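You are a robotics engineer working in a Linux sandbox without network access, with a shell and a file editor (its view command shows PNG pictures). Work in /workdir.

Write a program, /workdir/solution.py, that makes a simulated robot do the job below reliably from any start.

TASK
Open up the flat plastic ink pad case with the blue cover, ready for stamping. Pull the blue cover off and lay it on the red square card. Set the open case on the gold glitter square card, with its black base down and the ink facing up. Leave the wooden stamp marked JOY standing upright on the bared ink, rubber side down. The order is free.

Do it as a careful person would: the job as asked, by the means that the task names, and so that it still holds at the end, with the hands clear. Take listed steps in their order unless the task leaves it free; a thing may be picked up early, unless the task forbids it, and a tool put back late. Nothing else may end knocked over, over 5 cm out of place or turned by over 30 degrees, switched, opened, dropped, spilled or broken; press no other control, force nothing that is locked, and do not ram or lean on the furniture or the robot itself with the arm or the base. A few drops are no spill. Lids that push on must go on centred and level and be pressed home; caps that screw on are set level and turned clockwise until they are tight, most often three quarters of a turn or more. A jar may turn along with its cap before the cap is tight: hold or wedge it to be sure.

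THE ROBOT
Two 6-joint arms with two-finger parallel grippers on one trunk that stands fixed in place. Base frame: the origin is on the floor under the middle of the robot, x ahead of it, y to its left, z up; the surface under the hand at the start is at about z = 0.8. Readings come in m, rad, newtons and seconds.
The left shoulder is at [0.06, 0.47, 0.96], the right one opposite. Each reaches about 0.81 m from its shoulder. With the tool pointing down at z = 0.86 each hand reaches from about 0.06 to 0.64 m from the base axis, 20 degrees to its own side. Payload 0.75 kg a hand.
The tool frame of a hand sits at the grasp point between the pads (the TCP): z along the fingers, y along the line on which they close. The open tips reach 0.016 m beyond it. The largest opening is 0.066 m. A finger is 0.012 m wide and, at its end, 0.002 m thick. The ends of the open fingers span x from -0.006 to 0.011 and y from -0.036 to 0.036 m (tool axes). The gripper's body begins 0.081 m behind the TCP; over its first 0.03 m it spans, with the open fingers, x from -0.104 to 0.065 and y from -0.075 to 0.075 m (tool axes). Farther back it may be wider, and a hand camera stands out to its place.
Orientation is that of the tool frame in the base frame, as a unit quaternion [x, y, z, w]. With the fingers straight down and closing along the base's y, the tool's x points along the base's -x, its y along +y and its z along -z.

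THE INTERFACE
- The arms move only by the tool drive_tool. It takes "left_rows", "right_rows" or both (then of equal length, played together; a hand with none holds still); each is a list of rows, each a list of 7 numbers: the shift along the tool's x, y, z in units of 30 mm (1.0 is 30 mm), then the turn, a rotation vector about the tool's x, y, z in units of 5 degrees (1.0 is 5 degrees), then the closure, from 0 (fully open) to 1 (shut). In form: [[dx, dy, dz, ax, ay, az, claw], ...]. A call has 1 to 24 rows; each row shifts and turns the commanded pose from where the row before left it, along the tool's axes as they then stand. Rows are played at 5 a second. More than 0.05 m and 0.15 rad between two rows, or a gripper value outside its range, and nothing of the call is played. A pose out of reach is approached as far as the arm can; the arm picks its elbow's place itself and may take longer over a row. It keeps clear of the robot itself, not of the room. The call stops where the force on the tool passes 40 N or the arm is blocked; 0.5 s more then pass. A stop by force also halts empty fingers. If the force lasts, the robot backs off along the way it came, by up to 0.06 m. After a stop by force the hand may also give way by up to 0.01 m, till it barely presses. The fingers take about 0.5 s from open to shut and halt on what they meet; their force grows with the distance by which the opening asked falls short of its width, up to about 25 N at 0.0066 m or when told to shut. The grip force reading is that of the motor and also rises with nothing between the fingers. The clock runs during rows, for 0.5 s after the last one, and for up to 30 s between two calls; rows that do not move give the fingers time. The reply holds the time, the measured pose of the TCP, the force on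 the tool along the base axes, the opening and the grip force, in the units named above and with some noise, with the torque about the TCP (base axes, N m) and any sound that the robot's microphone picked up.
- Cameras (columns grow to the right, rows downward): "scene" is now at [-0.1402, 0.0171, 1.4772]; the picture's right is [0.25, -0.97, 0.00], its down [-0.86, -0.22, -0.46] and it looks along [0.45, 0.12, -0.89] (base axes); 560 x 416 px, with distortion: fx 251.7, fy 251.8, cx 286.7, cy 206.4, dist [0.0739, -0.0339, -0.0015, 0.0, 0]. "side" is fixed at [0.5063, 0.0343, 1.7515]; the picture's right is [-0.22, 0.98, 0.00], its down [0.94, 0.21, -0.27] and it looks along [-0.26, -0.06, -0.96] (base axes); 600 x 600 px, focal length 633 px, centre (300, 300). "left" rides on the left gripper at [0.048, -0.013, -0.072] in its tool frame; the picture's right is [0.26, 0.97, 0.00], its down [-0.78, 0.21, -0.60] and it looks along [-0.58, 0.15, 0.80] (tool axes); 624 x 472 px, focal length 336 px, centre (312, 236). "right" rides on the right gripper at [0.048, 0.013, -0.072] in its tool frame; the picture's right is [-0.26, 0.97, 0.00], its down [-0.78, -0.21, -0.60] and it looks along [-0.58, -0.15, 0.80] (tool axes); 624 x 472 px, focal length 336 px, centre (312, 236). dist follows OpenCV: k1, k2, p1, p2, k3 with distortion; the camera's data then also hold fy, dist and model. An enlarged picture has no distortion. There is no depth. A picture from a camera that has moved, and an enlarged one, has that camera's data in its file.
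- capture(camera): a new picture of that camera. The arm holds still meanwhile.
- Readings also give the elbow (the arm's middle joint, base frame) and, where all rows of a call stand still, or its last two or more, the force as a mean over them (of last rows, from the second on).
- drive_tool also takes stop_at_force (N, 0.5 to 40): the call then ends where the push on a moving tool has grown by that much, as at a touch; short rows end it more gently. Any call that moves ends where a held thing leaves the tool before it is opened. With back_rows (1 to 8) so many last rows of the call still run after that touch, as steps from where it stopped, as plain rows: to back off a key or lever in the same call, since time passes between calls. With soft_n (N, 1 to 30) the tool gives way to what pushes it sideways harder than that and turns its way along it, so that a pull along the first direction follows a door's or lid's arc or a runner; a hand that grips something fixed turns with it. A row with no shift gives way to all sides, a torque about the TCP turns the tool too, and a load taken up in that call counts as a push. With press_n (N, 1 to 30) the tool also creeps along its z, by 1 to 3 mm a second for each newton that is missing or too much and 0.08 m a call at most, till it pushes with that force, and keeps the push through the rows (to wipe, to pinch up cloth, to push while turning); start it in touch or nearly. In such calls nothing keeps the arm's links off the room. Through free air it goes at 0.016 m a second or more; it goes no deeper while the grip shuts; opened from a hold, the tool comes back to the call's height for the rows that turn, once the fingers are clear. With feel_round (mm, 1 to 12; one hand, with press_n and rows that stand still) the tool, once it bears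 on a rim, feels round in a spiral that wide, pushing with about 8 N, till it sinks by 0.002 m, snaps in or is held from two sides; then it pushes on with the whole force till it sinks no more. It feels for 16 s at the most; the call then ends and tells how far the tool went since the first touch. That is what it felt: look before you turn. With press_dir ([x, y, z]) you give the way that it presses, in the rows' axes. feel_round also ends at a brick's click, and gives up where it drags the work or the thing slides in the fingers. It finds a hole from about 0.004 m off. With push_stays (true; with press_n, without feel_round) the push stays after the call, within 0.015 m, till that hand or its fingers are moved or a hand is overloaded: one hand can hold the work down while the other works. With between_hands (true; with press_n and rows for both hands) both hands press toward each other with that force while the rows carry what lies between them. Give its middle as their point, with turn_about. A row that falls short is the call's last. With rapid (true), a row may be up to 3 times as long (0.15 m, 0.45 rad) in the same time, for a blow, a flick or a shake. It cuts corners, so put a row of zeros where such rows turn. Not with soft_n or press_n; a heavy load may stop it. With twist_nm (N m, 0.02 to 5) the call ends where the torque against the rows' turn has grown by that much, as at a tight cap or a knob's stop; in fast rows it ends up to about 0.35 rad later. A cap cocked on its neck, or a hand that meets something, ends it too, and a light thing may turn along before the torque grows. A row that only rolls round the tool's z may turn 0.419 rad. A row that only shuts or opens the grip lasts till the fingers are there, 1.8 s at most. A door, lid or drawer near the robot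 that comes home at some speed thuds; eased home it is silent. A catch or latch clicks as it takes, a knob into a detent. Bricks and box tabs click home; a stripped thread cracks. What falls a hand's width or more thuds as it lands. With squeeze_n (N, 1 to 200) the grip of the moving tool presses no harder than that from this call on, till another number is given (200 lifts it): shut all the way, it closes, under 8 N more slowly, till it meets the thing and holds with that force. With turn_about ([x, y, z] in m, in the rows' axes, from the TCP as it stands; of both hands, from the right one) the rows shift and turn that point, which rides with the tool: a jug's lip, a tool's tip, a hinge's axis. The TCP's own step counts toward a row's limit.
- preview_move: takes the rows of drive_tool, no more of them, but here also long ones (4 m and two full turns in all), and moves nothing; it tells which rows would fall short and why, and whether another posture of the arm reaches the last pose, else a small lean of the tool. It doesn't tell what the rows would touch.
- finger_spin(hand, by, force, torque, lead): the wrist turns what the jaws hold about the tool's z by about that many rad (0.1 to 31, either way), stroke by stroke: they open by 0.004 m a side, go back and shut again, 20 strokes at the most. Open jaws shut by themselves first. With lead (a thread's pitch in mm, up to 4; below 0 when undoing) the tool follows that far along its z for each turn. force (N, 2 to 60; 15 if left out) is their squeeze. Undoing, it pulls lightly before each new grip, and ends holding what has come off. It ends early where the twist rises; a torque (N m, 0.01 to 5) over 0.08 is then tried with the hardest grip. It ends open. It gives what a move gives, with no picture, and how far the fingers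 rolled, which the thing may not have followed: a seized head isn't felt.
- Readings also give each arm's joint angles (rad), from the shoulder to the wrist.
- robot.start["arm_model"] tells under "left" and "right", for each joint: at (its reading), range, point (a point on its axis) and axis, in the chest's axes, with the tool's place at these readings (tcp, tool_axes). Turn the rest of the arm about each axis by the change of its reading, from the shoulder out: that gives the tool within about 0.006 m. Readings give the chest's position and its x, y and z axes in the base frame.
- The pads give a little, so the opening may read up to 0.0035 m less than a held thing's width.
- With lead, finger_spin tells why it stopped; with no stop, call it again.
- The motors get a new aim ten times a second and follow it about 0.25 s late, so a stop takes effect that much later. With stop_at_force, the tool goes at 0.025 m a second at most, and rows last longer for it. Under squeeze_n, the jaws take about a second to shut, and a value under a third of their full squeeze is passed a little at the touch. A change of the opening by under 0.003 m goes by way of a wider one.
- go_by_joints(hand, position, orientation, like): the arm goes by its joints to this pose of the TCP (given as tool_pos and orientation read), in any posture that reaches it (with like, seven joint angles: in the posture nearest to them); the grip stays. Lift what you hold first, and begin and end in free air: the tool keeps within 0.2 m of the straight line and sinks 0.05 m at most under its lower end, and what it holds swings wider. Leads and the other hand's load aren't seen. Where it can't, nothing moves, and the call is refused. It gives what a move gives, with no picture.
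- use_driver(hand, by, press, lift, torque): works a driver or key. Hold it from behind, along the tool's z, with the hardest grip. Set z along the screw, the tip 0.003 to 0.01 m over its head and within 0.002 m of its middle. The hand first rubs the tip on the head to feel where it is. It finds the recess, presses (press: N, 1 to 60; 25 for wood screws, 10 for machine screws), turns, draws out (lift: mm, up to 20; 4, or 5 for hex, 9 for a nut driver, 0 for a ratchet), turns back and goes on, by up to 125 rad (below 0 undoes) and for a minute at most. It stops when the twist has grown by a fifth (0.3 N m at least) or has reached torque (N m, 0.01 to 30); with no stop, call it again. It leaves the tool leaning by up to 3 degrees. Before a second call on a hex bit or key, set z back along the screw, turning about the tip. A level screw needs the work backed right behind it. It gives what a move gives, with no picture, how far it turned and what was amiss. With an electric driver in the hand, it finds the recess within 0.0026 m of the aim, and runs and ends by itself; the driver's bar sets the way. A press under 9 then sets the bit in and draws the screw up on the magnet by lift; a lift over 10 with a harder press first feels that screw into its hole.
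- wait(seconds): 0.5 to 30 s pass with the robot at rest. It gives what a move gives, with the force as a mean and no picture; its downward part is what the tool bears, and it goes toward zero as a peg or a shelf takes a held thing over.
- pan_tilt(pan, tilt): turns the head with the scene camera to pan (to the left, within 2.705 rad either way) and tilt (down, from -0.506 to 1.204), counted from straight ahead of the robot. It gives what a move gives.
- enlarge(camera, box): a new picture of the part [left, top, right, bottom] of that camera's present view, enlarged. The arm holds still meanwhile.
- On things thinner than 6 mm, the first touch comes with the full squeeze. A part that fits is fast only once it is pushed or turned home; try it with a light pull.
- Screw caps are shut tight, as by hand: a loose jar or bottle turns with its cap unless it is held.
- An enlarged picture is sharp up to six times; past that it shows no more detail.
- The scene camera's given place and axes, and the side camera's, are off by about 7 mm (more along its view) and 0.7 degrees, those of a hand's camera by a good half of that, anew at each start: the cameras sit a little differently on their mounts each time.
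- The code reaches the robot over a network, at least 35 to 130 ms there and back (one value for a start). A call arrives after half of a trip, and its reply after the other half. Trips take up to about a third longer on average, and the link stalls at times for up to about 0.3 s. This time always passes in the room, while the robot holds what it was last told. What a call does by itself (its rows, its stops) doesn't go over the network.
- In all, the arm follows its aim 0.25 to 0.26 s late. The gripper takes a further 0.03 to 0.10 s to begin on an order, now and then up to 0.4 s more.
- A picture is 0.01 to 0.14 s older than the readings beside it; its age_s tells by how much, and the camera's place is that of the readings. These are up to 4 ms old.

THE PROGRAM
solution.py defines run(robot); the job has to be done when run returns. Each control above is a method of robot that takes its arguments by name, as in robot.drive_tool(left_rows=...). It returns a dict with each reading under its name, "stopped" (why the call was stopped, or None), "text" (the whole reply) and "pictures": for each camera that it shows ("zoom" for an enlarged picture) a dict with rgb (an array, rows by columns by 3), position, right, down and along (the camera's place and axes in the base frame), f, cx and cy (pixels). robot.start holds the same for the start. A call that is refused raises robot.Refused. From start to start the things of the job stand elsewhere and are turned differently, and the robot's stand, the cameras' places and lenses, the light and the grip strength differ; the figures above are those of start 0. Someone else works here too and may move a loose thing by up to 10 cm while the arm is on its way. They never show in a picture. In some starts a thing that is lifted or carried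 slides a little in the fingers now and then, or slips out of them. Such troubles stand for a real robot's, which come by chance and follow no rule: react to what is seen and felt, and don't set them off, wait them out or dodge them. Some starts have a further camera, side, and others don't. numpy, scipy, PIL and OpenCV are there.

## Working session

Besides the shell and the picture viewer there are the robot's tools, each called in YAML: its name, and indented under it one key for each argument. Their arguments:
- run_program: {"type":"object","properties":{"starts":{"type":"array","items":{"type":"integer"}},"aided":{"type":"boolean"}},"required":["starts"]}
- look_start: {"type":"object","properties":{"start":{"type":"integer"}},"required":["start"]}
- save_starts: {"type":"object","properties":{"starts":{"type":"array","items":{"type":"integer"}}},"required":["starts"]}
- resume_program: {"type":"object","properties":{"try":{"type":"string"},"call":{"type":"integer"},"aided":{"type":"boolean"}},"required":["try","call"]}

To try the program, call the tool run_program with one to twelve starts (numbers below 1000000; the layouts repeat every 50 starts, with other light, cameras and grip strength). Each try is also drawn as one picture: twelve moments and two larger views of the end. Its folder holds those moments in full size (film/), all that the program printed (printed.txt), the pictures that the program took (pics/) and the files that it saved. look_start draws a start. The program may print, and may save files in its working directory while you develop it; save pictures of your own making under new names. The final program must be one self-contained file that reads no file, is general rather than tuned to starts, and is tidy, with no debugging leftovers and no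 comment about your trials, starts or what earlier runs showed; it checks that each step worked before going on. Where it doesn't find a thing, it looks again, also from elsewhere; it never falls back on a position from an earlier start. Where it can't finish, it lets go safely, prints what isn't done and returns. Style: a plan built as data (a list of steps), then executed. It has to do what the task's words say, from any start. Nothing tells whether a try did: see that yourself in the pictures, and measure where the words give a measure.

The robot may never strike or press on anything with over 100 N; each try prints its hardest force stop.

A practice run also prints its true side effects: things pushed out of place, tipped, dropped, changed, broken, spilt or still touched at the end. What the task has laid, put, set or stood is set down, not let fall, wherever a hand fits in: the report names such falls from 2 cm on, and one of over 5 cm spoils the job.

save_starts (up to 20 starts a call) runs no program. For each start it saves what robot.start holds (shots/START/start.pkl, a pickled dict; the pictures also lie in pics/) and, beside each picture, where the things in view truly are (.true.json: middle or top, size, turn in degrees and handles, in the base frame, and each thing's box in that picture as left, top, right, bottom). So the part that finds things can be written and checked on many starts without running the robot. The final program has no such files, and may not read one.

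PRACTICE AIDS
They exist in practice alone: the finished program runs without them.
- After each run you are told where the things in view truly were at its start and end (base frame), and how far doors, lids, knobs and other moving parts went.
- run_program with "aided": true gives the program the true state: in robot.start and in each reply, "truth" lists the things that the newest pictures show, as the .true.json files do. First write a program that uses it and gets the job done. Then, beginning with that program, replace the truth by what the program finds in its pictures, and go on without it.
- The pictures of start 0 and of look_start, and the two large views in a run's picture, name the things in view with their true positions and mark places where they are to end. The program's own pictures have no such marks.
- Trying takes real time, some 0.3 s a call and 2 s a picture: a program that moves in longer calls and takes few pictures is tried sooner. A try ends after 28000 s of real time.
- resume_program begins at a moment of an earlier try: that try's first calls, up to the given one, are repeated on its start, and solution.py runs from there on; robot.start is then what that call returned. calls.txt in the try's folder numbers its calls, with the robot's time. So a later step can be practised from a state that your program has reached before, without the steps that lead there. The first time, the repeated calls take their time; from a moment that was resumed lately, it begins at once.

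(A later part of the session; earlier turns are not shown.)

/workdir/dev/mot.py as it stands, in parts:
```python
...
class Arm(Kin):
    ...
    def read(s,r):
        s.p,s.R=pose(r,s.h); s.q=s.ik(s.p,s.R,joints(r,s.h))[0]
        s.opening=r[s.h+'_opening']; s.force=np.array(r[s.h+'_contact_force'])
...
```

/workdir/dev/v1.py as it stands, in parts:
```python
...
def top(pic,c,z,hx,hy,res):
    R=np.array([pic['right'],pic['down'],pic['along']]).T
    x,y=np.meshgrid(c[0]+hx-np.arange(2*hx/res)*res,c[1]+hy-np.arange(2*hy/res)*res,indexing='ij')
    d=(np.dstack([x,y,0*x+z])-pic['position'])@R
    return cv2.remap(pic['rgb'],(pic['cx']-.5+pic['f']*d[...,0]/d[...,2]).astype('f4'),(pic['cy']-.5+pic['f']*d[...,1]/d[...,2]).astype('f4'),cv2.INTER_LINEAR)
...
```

View /workdir/pics/m.png

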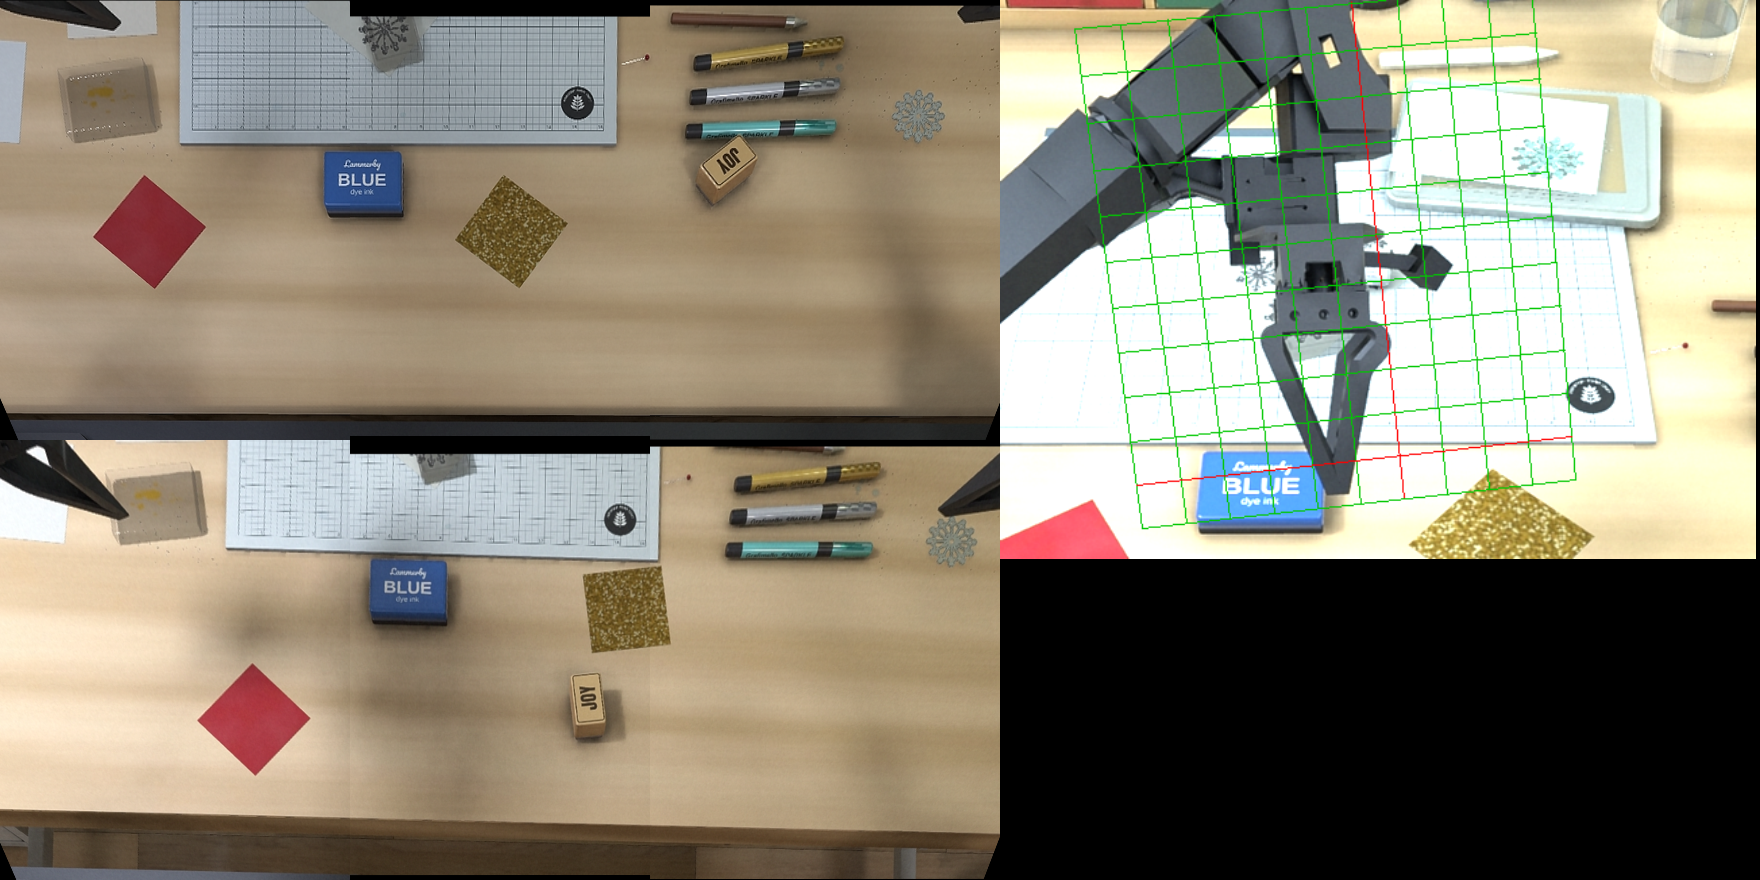

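```bash
cd /workdir/dev; cat > p1_base.py <<'E'
"""Open the ink pad: cover onto the red card, open case onto the gold card, JOY stamp onto the ink.

The cover is a friction fit, so one hand holds the case down while the other pulls the cover off.
The head camera tells roughly where things are. Each hand then measures them with its own camera,
against its own fingertips, because the arms' readings are some millimetres and degrees off.
Lengths are in metres and angles in radians, in the base frame.
"""
from dataclasses import dataclass, replace

import cv2
import numpy as np
from scipy.ndimage import map_coordinates
from scipy.spatial.transform import Rotation

TABLE = 0.8
UP = np.array([0.0, 0.0, 1.0])
DEG = np.pi / 180
MM = 0.001


@dataclass(frozen=True)
class Thing:
    """A loose thing. Its mark is the coloured part or the label by which the cameras know it."""
    name: str
    look: str             # "blue", "red", "gold" or "label"
    size: tuple           # length, width, height
    mark: tuple           # length, width, lower and upper height, corner radius


CASE = Thing("closed case", "blue", (0.075, 0.052, 0.018), (0.075, 0.052, 0.007, 0.018, 0.003))
COVER = Thing("blue cover", "blue", (0.075, 0.052, 0.011), (0.075, 0.052, 0.0, 0.011, 0.003))
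PAD = Thing("open case", "blue", (0.075, 0.052, 0.0135), (0.066, 0.043, 0.007, 0.0135, 0.002))
STAMP = Thing("JOY stamp", "label", (0.050, 0.030, 0.026), (0.0455, 0.0256, 0.026, 0.026, 0.0018))
RED = Thing("red card", "red", (0.08, 0.08, 0.0), (0.08, 0.08, 0.0, 0.0, 0.0))
GOLD = Thing("gold card", "gold", (0.08, 0.08, 0.0), (0.08, 0.08, 0.0, 0.0, 0.0))


class Trouble(Exception):
    """A step did not go as it should."""


# ---------------------------------------------------------------- geometry

def rotation(vector):
    return Rotation.from_rotvec(vector).as_matrix()


def rotation_vector(matrix):
    return Rotation.from_matrix(matrix).as_rotvec()


def about_up(angle):
    return rotation(UP * angle)


def wrap(angle, period=2 * np.pi):
    return (angle + period / 2) % period - period / 2


@dataclass(frozen=True)
class Pose:
    """A place and axes. Things have theirs in the middle of their underside, x along their length."""
    p: np.ndarray
    R: np.ndarray

    def __matmul__(self, other):
        return Pose(self.p + self.R @ other.p, self.R @ other.R)

    def inverse(self):
        return Pose(-self.R.T @ self.p, self.R.T)

    def carry(self, points):
        return self.p + points @ self.R.T

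    def shifted(self, by):
        return Pose(self.p + by, self.R)

    @property
    def yaw(self):
        return np.arctan2(self.R[1, 0], self.R[0, 0])

    @property
    def tilt(self):
        return np.arccos(np.clip(self.R[2, 2], -1, 1))


def level(xy, yaw, z=TABLE):
    return Pose(np.array([xy[0], xy[1], z]), about_up(yaw))


def apart(a, b):
    return np.linalg.norm(a.p[:2] - b.p[:2])


E
cat > p2_vision.py <<'E'
# ---------------------------------------------------------------- vision

# Strokes of the stamp's label in mm from its middle, and their width.
LETTERS = [[(-6.3, 6.6), (-6.3, -4.6), (-7.3, -6.2), (-9.6, -6.2), (-10.6, -4.6), (-10.6, -1.5)],
           [(-2.1, -4.8), (-2.1, 4.8), (-1, 6.3), (1.2, 6.3), (2.3, 4.8), (2.3, -4.8), (1.2, -6.3),
            (-1, -6.3), (-2.1, -4.8)],
           [(6.1, 6.5), (8.3, -0.3), (8.3, -6.5)], [(10.3, 6.5), (8.3, -0.3)]]
LETTER_WIDTH, BORDER_WIDTH = 2.8, 0.8

# Outline of the fingers in the left hand's camera: four corners each, in tool axes, with y counted
# from the jaw's face. The right hand's camera is its mirror image.
FINGERS = np.array([[[14.5, -16.5, -16.6], [8.8, 0.5, 16.9], [-1.2, 0.8, 15.8], [-15.3, -3.1, -20.1]],
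                    [[14.6, 15.8, -15.1], [8.6, 0.4, 16.4], [-1.8, 0.5, 16.5], [-16.1, 4.7, -20.8]]]) * MM


@dataclass(frozen=True)
class View:
    """A picture without distortion and the pose of its camera (axes: right, down, along)."""
    rgb: np.ndarray
    camera: Pose
    f: float
    centre: np.ndarray

    @staticmethod
    def of(picture):
        axes = np.array([picture["right"], picture["down"], picture["along"]]).T
        camera = Pose(np.array(picture["position"], float), Rotation.from_matrix(axes).as_matrix())
        return View(np.asarray(picture["rgb"], np.float32), camera, picture["f"],
                    np.array([picture["cx"], picture["cy"]]) - 0.5)

    def pixels(self, points):
        ray = (points - self.camera.p) @ self.camera.R
        return self.centre + self.f * ray[..., :2] / np.maximum(ray[..., 2:], 1e-3)

    def from_above(self, middle, half, z, step):
        """The plane at height z as a map (rows along y, columns along x), where it is seen, its grid."""
        xs, ys = (m + np.arange(-h, h, step) for m, h in zip(middle, half))
        grid = np.dstack(np.meshgrid(xs, ys) + (np.full((len(ys), len(xs)), z),))
        uv = self.pixels(grid).astype(np.float32)
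        shrink = self.f * step / abs(self.camera.p[2] - z)
        rgb = blur(self.rgb, 0.4 * shrink) if shrink > 1.5 else self.rgb
        seen = ((uv > 0) & (uv < np.array(rgb.shape[1::-1]) - 1)).all(axis=2)
        return cv2.remap(rgb, uv, None, cv2.INTER_LINEAR, borderMode=cv2.BORDER_REPLICATE), seen, grid


def blur(image, sigma):
    return cv2.GaussianBlur(image, (0, 0), sigma)


def reshaped(mask, operation, size):
    disc = cv2.getStructuringElement(cv2.MORPH_ELLIPSE, (size, size))
    return cv2.morphologyEx(mask.astype(np.uint8), operation, disc) > 0


def evidence(rgb, seen, look):
    """For a map in 1 mm steps: 1 where the colour shows, -1 where it doesn't, 0 where it may be covered."""
    r, g, b = np.moveaxis(blur(rgb, 0.8), 2, 0)
    blue = reshaped((b - r > 0.22 * (b + r + 20)) & (b - g > 0.1 * (b + g + 20)), cv2.MORPH_CLOSE, 9)
    if look == "blue":
        return np.where(blue, 1.0, -1.0) * seen
    grey = rgb.mean(axis=2)
    wood = seen & (r > 1.15 * b) & (grey > 45)
    if wood.sum() < 100:
        return np.zeros(seen.shape)
    if look == "red":
        shows = r - g > 0.3 * (r + g + 20)
    else:
        yellow = blur((g - b) / (g + b + 20), 1.2)
        sparkle = np.abs(blur(grey, 0.6) - blur(grey, 2.0)) / (blur(grey, 2.0) + 10)
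        sparkle = cv2.medianBlur(np.uint8(np.minimum(blur(sparkle, 1.0) * 1000, 255)), 7) / 1000
        shows = (yellow - np.median(yellow[wood]) + 3 * sparkle > 0.2) & (sparkle > 0.012) & (yellow > 0.1)
        shows = reshaped(shows & (r - g < 0.3 * (r + g + 20)), cv2.MORPH_OPEN, 5)
    covered = blue | (grey < 0.4 * np.median(grey[wood])) | (b > 235)
    return np.where(shows, 1.0, np.where(covered, 0.0, -1.0)) * seen


def rectangle_kernels(length, width, yaw):
    """Weights of a turned rectangle and of a band around it, in 2 mm steps."""
    reach = int(np.hypot(length, width) / 0.004) + 6
    x, y = np.meshgrid(*[np.arange(-reach, reach + 1) * 0.002] * 2)
    out = np.maximum(np.abs(x * np.cos(yaw) + y * np.sin(yaw)) - length / 2,
                     np.abs(y * np.cos(yaw) - x * np.sin(yaw)) - width / 2)
    inside = np.clip(0.5 - out / 0.002, 0, 1)
    band = np.clip(4.5 - out / 0.002, 0, 1) - inside
    return np.float32(inside / inside.sum()), np.float32(band / band.sum())


def match_colour(view, thing, middle, half, floor):
    length, width, low, high, _ = thing.mark
    rgb, seen, grid = view.from_above(middle, np.add(half, 0.05), floor + (low + high) / 2, MM)
    votes = blur(np.float32(evidence(rgb, seen, thing.look)), 0.8)[::2, ::2]
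    grid = grid[::2, ::2]
    allowed = (np.abs(grid[..., :2] - middle) <= half).all(axis=2)
    best = (0.0, None)
    for yaw in np.arange(0, 90 if length == width else 180, 3) * DEG:
        inside, band = rectangle_kernels(length, width, yaw)
        score = cv2.filter2D(votes, -1, (inside - band) / 2, borderType=cv2.BORDER_CONSTANT)
        shown = cv2.filter2D(np.maximum(votes, 0), -1, inside, borderType=cv2.BORDER_CONSTANT)
        score *= allowed & (shown > 0.12)
        at = np.unravel_index(score.argmax(), score.shape)
        if score[at] > best[0]:
            best = (score[at], level(grid[at], yaw, floor))
    return best


def label_template():
    """The stamp's top in 1 mm steps: light wood, dark letters and border."""
    image = np.full((290, 490), 255, np.uint8)
    length, width = STAMP.mark[0] / MM / 2, STAMP.mark[1] / MM / 2
    border = [(-length, -width), (length, -width), (length, width), (-length, width), (-length, -width)]
    for line, thickness in [(stroke, LETTER_WIDTH) for stroke in LETTERS] + [(border, BORDER_WIDTH)]:
        cv2.polylines(image, [np.int32(np.array(line) * 10 + (245, 145))], False, 0, int(thickness * 10))
    return blur(np.float32(cv2.resize(image, (49, 29), interpolation=cv2.INTER_AREA)), 0.9)


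def match_label(view, thing, middle, half, floor):
    rgb, seen, grid = view.from_above(middle, np.add(half, 0.03), floor + thing.mark[3], MM)
    grey = blur(rgb.mean(axis=2), 0.7)
    smooth = blur(rgb, 8)
    likely = seen & (smooth[..., 0] > 1.15 * smooth[..., 2]) & (np.abs(grid[..., :2] - middle) <= half).all(axis=2)
    letters = (blur(grey, 14) - blur(grey, 5)) / (blur(grey, 14) + 10) * likely
    peaks = np.argwhere((letters == cv2.dilate(letters, np.ones((15, 15)))) & (letters > 0.03))
    template, best = label_template(), (0.0, None)
    for row, column in sorted(peaks, key=lambda at: -letters[tuple(at)])[:25]:
        for yaw in np.arange(0, 360, 4) * DEG:
            axes = about_up(yaw)[:2, :2]
            onto_map = np.c_[axes, np.array([column, row]) - axes @ (33, 23)]
            patch = cv2.warpAffine(grey, onto_map, (67, 47), flags=cv2.INTER_LINEAR | cv2.WARP_INVERSE_MAP)
            _, score, _, corner = cv2.minMaxLoc(cv2.matchTemplate(patch, template, cv2.TM_CCOEFF_NORMED))
            if score > best[0]:
                best = (score, level(grid[row, column, :2] + axes @ np.subtract(corner, 9) * MM, yaw, floor))
    return best


def search(view, thing, middle, half, floor=TABLE):
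    """The rough pose of a thing that rests at height floor within half of middle, or None."""
    match = match_label if thing.look == "label" else match_colour
    score, pose = match(view, thing, np.asarray(middle[:2]), np.broadcast_to(half, 2), floor)
    return pose if score > 0.55 else None


def mark_points(thing):
    """Points on a thing's mark whose hull is its outline from any side."""
    length, width, low, high, radius = thing.mark
    bevel = min(0.0015, (high - low) / 4)
    rings = [(low, 0.0), (high - bevel, 0.0), (high - 0.3 * bevel, 0.3 * bevel), (high, bevel)]
    return np.array([[sx * (length / 2 - radius + (radius - inset) * np.cos(angle)),
                      sy * (width / 2 - radius + (radius - inset) * np.sin(angle)), z]
                     for sx in (-1, 1) for sy in (-1, 1) for z, inset in rings
                     for angle in np.linspace(0, np.pi / 2, 4)])


def sample_outline(corners, pixels):
    """Points along a chain of corners, some four pixels apart, and their normals in the picture."""
    points, normals = [], []
    for a, b, way in zip(corners, corners[1:], np.diff(pixels, axis=0)):
        count = int(np.linalg.norm(way) / 4)
        if count >= 4:
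            points.append(a + np.outer((np.arange(1, count - 1) + 0.5) / count, b - a))
            normals.append(np.tile([way[1], -way[0]] / np.linalg.norm(way), (count - 2, 1)))
    if not points:
        return np.zeros((0, 3)), np.zeros((0, 2))
    return np.vstack(points), np.vstack(normals)


def find_edges(image, pixels, normals, reach, line):
    """Along each normal: how far off the strongest fall (or dark line) lies, and how strong it is."""
    offsets = np.arange(-reach - 3, reach + 3.01, 0.5)
    at = pixels[:, None] + offsets[:, None] * normals[:, None]
    profile = map_coordinates(image, [at[..., 1], at[..., 0]], order=1, cval=np.nan)
    if line:
        response = np.minimum(profile[:, :-8], profile[:, 8:]) - profile[:, 4:-4]
    else:
        response = profile[:, 2:-6] - profile[:, 6:-2]
    response, offsets = np.nan_to_num(response), offsets[4:-4]
    strength = response.max(axis=1)
    close = np.abs(offsets - offsets[response.argmax(axis=1), None]) <= 2
    weight = np.maximum(response - 0.5 * strength[:, None], 0) * close + 1e-9
    return (weight * offsets).sum(axis=1) / weight.sum(axis=1), strength


def fit_outline(view, image, outline, pose, slack, reaches, line=False):
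    """Shift and turn a pose till its outline lies on the image's edges; slack bounds the six changes.

    outline(pose) gives points in the pose's axes and their normals. Returns the pose and the share
    of the outline that the picture confirms.
    """
    def moved(change):
        return Pose(pose.p + change[:3], rotation(change[3:]) @ pose.R)

    change, share = np.zeros(6), 0.0
    for reach in reaches:
        points, normals = outline(moved(change))
        if len(points) < 12:
            return pose, 0.0
        pixels = view.pixels(moved(change).carry(points))
        offset, strength = find_edges(image, pixels, normals, reach, line)
        clear = strength > max(5.0, 0.15 * np.percentile(strength, 80))
        slopes = np.array([((view.pixels(moved(change + nudge).carry(points)) - pixels) * normals).sum(axis=1)
                           for nudge in np.eye(6) * 1e-5]).T / 1e-5
        step, prior = np.zeros(6), 1 / np.square(slack)
        for scale in np.geomspace(reach, max(0.5, reach / 6), 6):
            weight = clear / (1 + ((offset - slopes @ step) / scale) ** 2) ** 2 / (2 + reach) * 2
            step = np.linalg.solve(slopes.T @ (slopes * weight[:, None]) + np.diag(prior),
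                                   slopes.T @ (weight * offset) - prior * change)
        change = change + step
        share = np.mean(clear & (np.abs(offset - slopes @ step) < 1.0))
    return moved(change), share


def refine(view, thing, pose, slack=(0.02, 0.02, 0.02, 0.07, 0.07, 0.2)):
    """The exact pose of a thing, from the outline of its mark, and the share of it that was seen."""
    r, g, b = np.moveaxis(blur(view.rgb, 0.7), 2, 0)
    image = {"blue": b - r, "red": r - g, "gold": blur(g - b, 1.5), "label": (r + g) / 2}[thing.look]
    model = mark_points(thing)

    def outline(guess):
        pixels = view.pixels(guess.carry(model))
        hull = cv2.convexHull(np.float32(pixels), returnPoints=False)[:, 0]
        hull = np.append(hull, hull[0])
        return sample_outline(model[hull], pixels[hull])

    scale = view.f * MM / np.linalg.norm(view.camera.p - pose.p)
    wide = max(4.0, scale * (3 if thing.look == "label" else 7))
    return fit_outline(view, image, outline, pose, np.array(slack), (wide, wide, wide / 2, 3, 2, 2),
                       line=thing.look == "label")


def locate_fingers(view, tool, opening, mirrored):
    """Where the tool is as its camera sees it, given where it is read, and the share of outline seen."""
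    fingers = FINGERS + np.array([[[0, -0.5, 0]], [[0, 0.5, 0]]]) * opening
    fingers = [fingers[0, ::-1], fingers[1]]
    if mirrored:
        fingers = [finger[::-1] * (1, -1, 1) for finger in fingers]

    def outline(guess):
        parts = [sample_outline(finger[::-1], view.pixels(guess.carry(finger[::-1]))) for finger in fingers]
        return tuple(np.vstack(part) for part in zip(*parts))

    image = -blur(np.minimum(view.rgb.mean(axis=2), 130), 0.7)
    return fit_outline(view, image, outline, tool, np.array([0.005] * 3 + [0.004] * 3), (30, 24, 12, 6, 3, 2))


E
cat > t_vis.py <<'E'
import pickle,json,glob,sys,time
exec(open('p1_base.py').read()+open('p2_vision.py').read())
np.set_printoptions(precision=1,suppress=True,linewidth=200)
def tool(r,h): return Pose(np.array(r[h+'_tool_pos']),Rotation.from_quat(r[h+'_orientation']).as_matrix())
NAMES={'blue ink pad':CASE,'red square card':RED,'gold glitter card':GOLD,'joy stamp':STAMP}
if __name__=='__main__':
  out=[]
  for n in range(20):
    s=pickle.load(open(f'../shots/{n}/start.pkl','rb'))
    for h in ('left','right'):
        v=View.of(s['pictures'][h]); t=tool(s,h)
        p,sh=locate_fingers(v,t,s[h+'_opening'],h=='right'); d=t.inverse()@p
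        out.append(np.r_[d.p*1000,rotation_vector(d.R)/DEG,sh*100])
  out=np.array(out); print(out.mean(0),out.std(0),out.min(0))
  for n in (3,6,12):
    T,st,log=pickle.load(open(f'../runs/010_start{n}/log.pkl','rb'))
    for tag,h,pic,r in log:
        if r is None: continue
        v=View.of(pic); t=tool(r,h)
        if tag=='fing':
            p,sh=locate_fingers(v,t,r[h+'_opening'],h=='right'); d=t.inverse()@p; print(n,h,'fingers',d.p*1000,rotation_vector(d.R)/DEG,'%.2f'%sh); continue
        k={'case':'blue ink pad','red':'red square card','gold':'gold glitter card','stamp':'joy stamp'}[tag]; th=NAMES[k]
        c=np.array(T[k]['centre']); t0=time.time()
        sc,p=(match_label if th is STAMP else match_colour)(v,th,c[:2],np.array([0.1,0.1]),TABLE)
        if p is None: print(n,h,tag,'none'); continue
        q,sh=refine(v,th,p); c[2]=0.8
        print(n,h,tag,'sc %.2f'%sc,(p.p-c)[:2]*1000,'%.0f'%(wrap(p.yaw-T[k]['yaw']*DEG,np.pi/2)/DEG),'fine %.2f'%sh,(q.p-c)*1000,'tilt',q.R[:2,2]/DEG,'yaw %.1f'%(wrap(q.yaw-T[k]['yaw']*DEG,np.pi/2)/DEG),'%.1fs'%(time.time()-t0))
E
python3 t_vis.py
```

```text
[ 0.6 -0.4 -0.9 -0.  -0.   0.  97.9] [3.2 2.7 3.7 0.1 0.1 0.2 1.7] [-5.2 -6.4 -9.  -0.3 -0.2 -0.3 93.6]
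3 left case sc 0.92 [-4. -4.] 3 fine 1.00 [-3.5 -3.1 -1.3] tilt [-0.4  1. ] yaw 4.1 0.2s
3 left case sc 0.90 [-4.  0.] 3 fine 1.00 [-3.6 -0.7 -2.1] tilt [-0.6  1.2] yaw 4.1 0.1s
3 left case sc 0.91 [-4.  0.] 3 fine 1.00 [-3.2  1.  -2.4] tilt [-0.3  0.8] yaw 4.1 0.1s
3 left case sc 0.91 [-4. -2.] 3 fine 1.00 [-4.  -1.2 -0.1] tilt [-0.5  1.5] yaw 4.0 0.1s
3 left case sc 0.88 [-6. -4.] 3 fine 1.00 [-5.3 -4.2 -0.9] tilt [-1.2  1.5] yaw 3.6 0.1s
3 left red sc 0.88 [-4.  0.] 3 fine 0.95 [-3.3  0.6 -2.1] tilt [-0.2  0.5] yaw 4.4 0.1s
3 left red sc 0.85 [-2.  4.] 3 fine 0.90 [-3.2  3.7 -3.7] tilt [-0.1 -0.1] yaw 4.4 0.1s
3 left gold sc 0.62 [-10. -12.] 7 fine 0.26 [-8.7 -8.9  5.9] tilt [-1.7  0.4] yaw 4.4 0.1s
3 left fingers [-4.2  4.7  0. ] [-0.1 -0.   0.3] 0.82
3 left fingers [-3.9  5.1  0.1] [-0.1 -0.   0.2] 0.93
3 left fingers [-3.6  4.7 -1. ] [-0.1  0.1  0.1] 0.99
3 left fingers [-4.   4.9  0.5] [-0.2 -0.   0.2] 0.78
3 right gold sc 0.91 [10. -8.] 7 fine 0.00 [10. -8.  0.] tilt [0. 0.] yaw 7.0 0.1s
3 right gold sc 0.85 [ 0. -4.] 7 fine 0.06 [ 4.9 -9.3 -1.3] tilt [-0.1  0.4] yaw 20.6 0.1s
3 right stamp sc 0.84 [ 6. -8.] 2 fine 1.00 [  5.4  -9.1 -13.2] tilt [-0.  0.] yaw 4.6 0.3s
3 right stamp sc 0.79 [-2.1 -3. ] 6 fine 1.00 [ -3.5  -3.5 -13.6] tilt [-0.   0.8] yaw 5.6 0.5s
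3 right stamp sc 0.91 [ 3.9 -1. ] 6 fine 1.00 [ 5.9 -2.1 -5.3] tilt [-2.2  0.1] yaw 6.0 0.4s
3 right fingers [-2.   1.7  0.4] [-0.1  0.   0.1] 0.99
3 right fingers [-2.1  1.5  0.4] [-0.1  0.   0. ] 0.86
3 right fingers [-2.1  1.1  0.2] [-0.  -0.1  0.1] 0.99
6 left case sc 0.87 [ 8. -6.] 3 fine 1.00 [ 9.  -5.2  5.8] tilt [-0.6  1.8] yaw 1.8 0.1s
6 left case sc 0.85 [10. -4.] 3 fine 1.00 [ 9.6 -1.8  5.3] tilt [-1.1  2. ] yaw 2.1 0.1s
6 left case sc 0.81 [10.  0.] 3 fine 1.00 [9.8 0.9 5.1] tilt [-1.   1.4] yaw 2.2 0.2s
6 left case sc 0.81 [8. 2.] 3 fine 1.00 [9.  3.8 5. ] tilt [-1.1  1.4] yaw 2.3 0.2s
6 left case sc 0.85 [ 4. -4.] 3 fine 1.00 [ 4.1 -5.2  3.1] tilt [-0.2  1.9] yaw 1.0 0.2s
6 left red sc 0.89 [10. -2.] 1 fine 1.00 [10.2 -0.3  5.1] tilt [-1.1  1.2] yaw 2.2 0.1s
6 left red sc 0.82 [10.  2.] 4 fine 0.88 [9.9 3.3 4.3] tilt [-1.2  0.6] yaw 2.5 0.1s
6 left gold sc 0.64 [ 4. -2.] 0 fine 0.66 [ 4.5 -1.6  4.4] tilt [-0.   1.7] yaw 1.4 0.1s
6 left fingers [ 0.9 -4.8 -4.3] [-0.  -0.1  0.1] 0.90
6 left fingers [ 2.  -5.1 -3.4] [ 0.  -0.   0.1] 0.92
6 left fingers [ 2.2 -5.1 -4. ] [0.1 0.1 0. ] 0.98
6 left fingers [ 1.9 -5.  -3.5] [-0.  -0.   0.1] 0.91
6 right gold sc 0.62 [ 0. 14.] 0 fine 0.84 [ 1.2 13.7  5.1] tilt [-0.4 -1.3] yaw 1.6 0.1s
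6 right gold sc 0.61 [0. 8.] 0 fine 0.69 [4.1 7.4 5.4] tilt [-0.8 -1.9] yaw 1.0 0.1s
6 right stamp sc 0.93 [ 3.7 13.2] 1 fine 1.00 [ 4.  12.5  6.1] tilt [ 0.1 -0. ] yaw 1.2 0.4s
6 right stamp sc 0.87 [10.8  5. ] -3 fine 1.00 [11.5  4.4  4.6] tilt [-0.1  0.1] yaw -0.3 0.4s
6 right stamp sc 0.84 [ 69.7 -12.5] 13 fine 0.96 [ 71.4 -12.4  -2.6] tilt [ 0.5 -3. ] yaw 12.6 0.3s
6 right fingers [ 2.5  0.7 -0.1] [ 0.1  0.1 -0.1] 0.93
6 right fingers [ 2.7  0.8 -1.1] [ 0.1  0.1 -0.1] 1.00
6 right fingers [ 2.4  0.7 -0.1] [ 0.1  0.1 -0.1] 0.88
12 left case sc 0.91 [-2.  2.] -3 fine 1.00 [-1.1  3.3  2.8] tilt [-0.2  0.4] yaw -2.0 0.1s
12 left case sc 0.89 [-2.  2.] -3 fine 1.00 [-1.4  1.9  3.6] tilt [-0.3  0.6] yaw -2.0 0.1s
12 left case sc 0.85 [-2.  0.] -3 fine 1.00 [-1.5  1.2  4.4] tilt [0.1 0.5] yaw -1.9 0.1s
12 left case sc 0.89 [-2.  0.] -3 fine 1.00 [-1.5  1.6  2.4] tilt [ 0.2 -0.1] yaw -1.8 0.1s
12 left case sc 0.82 [-2.  6.] -3 fine 1.00 [-0.7  4.8  3.8] tilt [ 0.8 -1. ] yaw -1.9 0.1s
12 left red sc 0.87 [-2. -2.] -1 fine 1.00 [-1.1 -1.7  5.3] tilt [-0.   0.9] yaw -2.0 0.1s
12 left red sc 0.79 [-2. -4.] -4 fine 0.93 [-0.6 -2.1  6.6] tilt [-0.2  1.1] yaw -1.8 0.1s
12 left gold sc 0.71 [0. 6.] -2 fine 0.53 [0.7 6.8 1.8] tilt [-0.3 -0.5] yaw -0.8 0.1s
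12 left fingers [ 0.9  1.  -3.6] [ 0.1 -0.1 -0. ] 0.89
12 left fingers [ 1.3  0.5 -3.3] [ 0.2 -0.  -0.1] 0.91
12 left fingers [ 1.   1.  -2.2] [ 0.2  0.  -0.1] 0.89
12 left fingers [ 1.3  1.2 -3.2] [ 0.2 -0.1 -0.1] 0.88
12 right gold sc 0.69 [4. 4.] -2 fine 0.57 [5.2 5.2 1.5] tilt [-0.7 -0. ] yaw -1.4 0.1s
12 right gold sc 0.68 [6. 2.] -2 fine 0.55 [7.4 2.1 1.6] tilt [-0.3 -0.8] yaw -1.8 0.1s
12 right stamp sc 0.94 [6. 4.] -1 fine 1.00 [6.1 3.9 0.1] tilt [ 0.  -0.3] yaw -2.2 0.4s
12 right stamp sc 0.90 [7.2 1.1] -1 fine 1.00 [7.7 1.5 0.7] tilt [-0.6 -1.7] yaw -2.6 0.3s
12 right stamp sc 0.96 [2. 7.] -1 fine 0.99 [ 2.2  6.6 -0.4] tilt [-0.5  0.6] yaw -2.0 0.4s
12 right fingers [-0.7  5.  -0.2] [-0.1 -0.1  0.1] 1.00
12 right fingers [-1.1  5.3  0.9] [-0.1 -0.   0.1] 0.98
12 right fingers [-0.9  5.4  0.3] [-0.1 -0.2  0.1] 0.99
```

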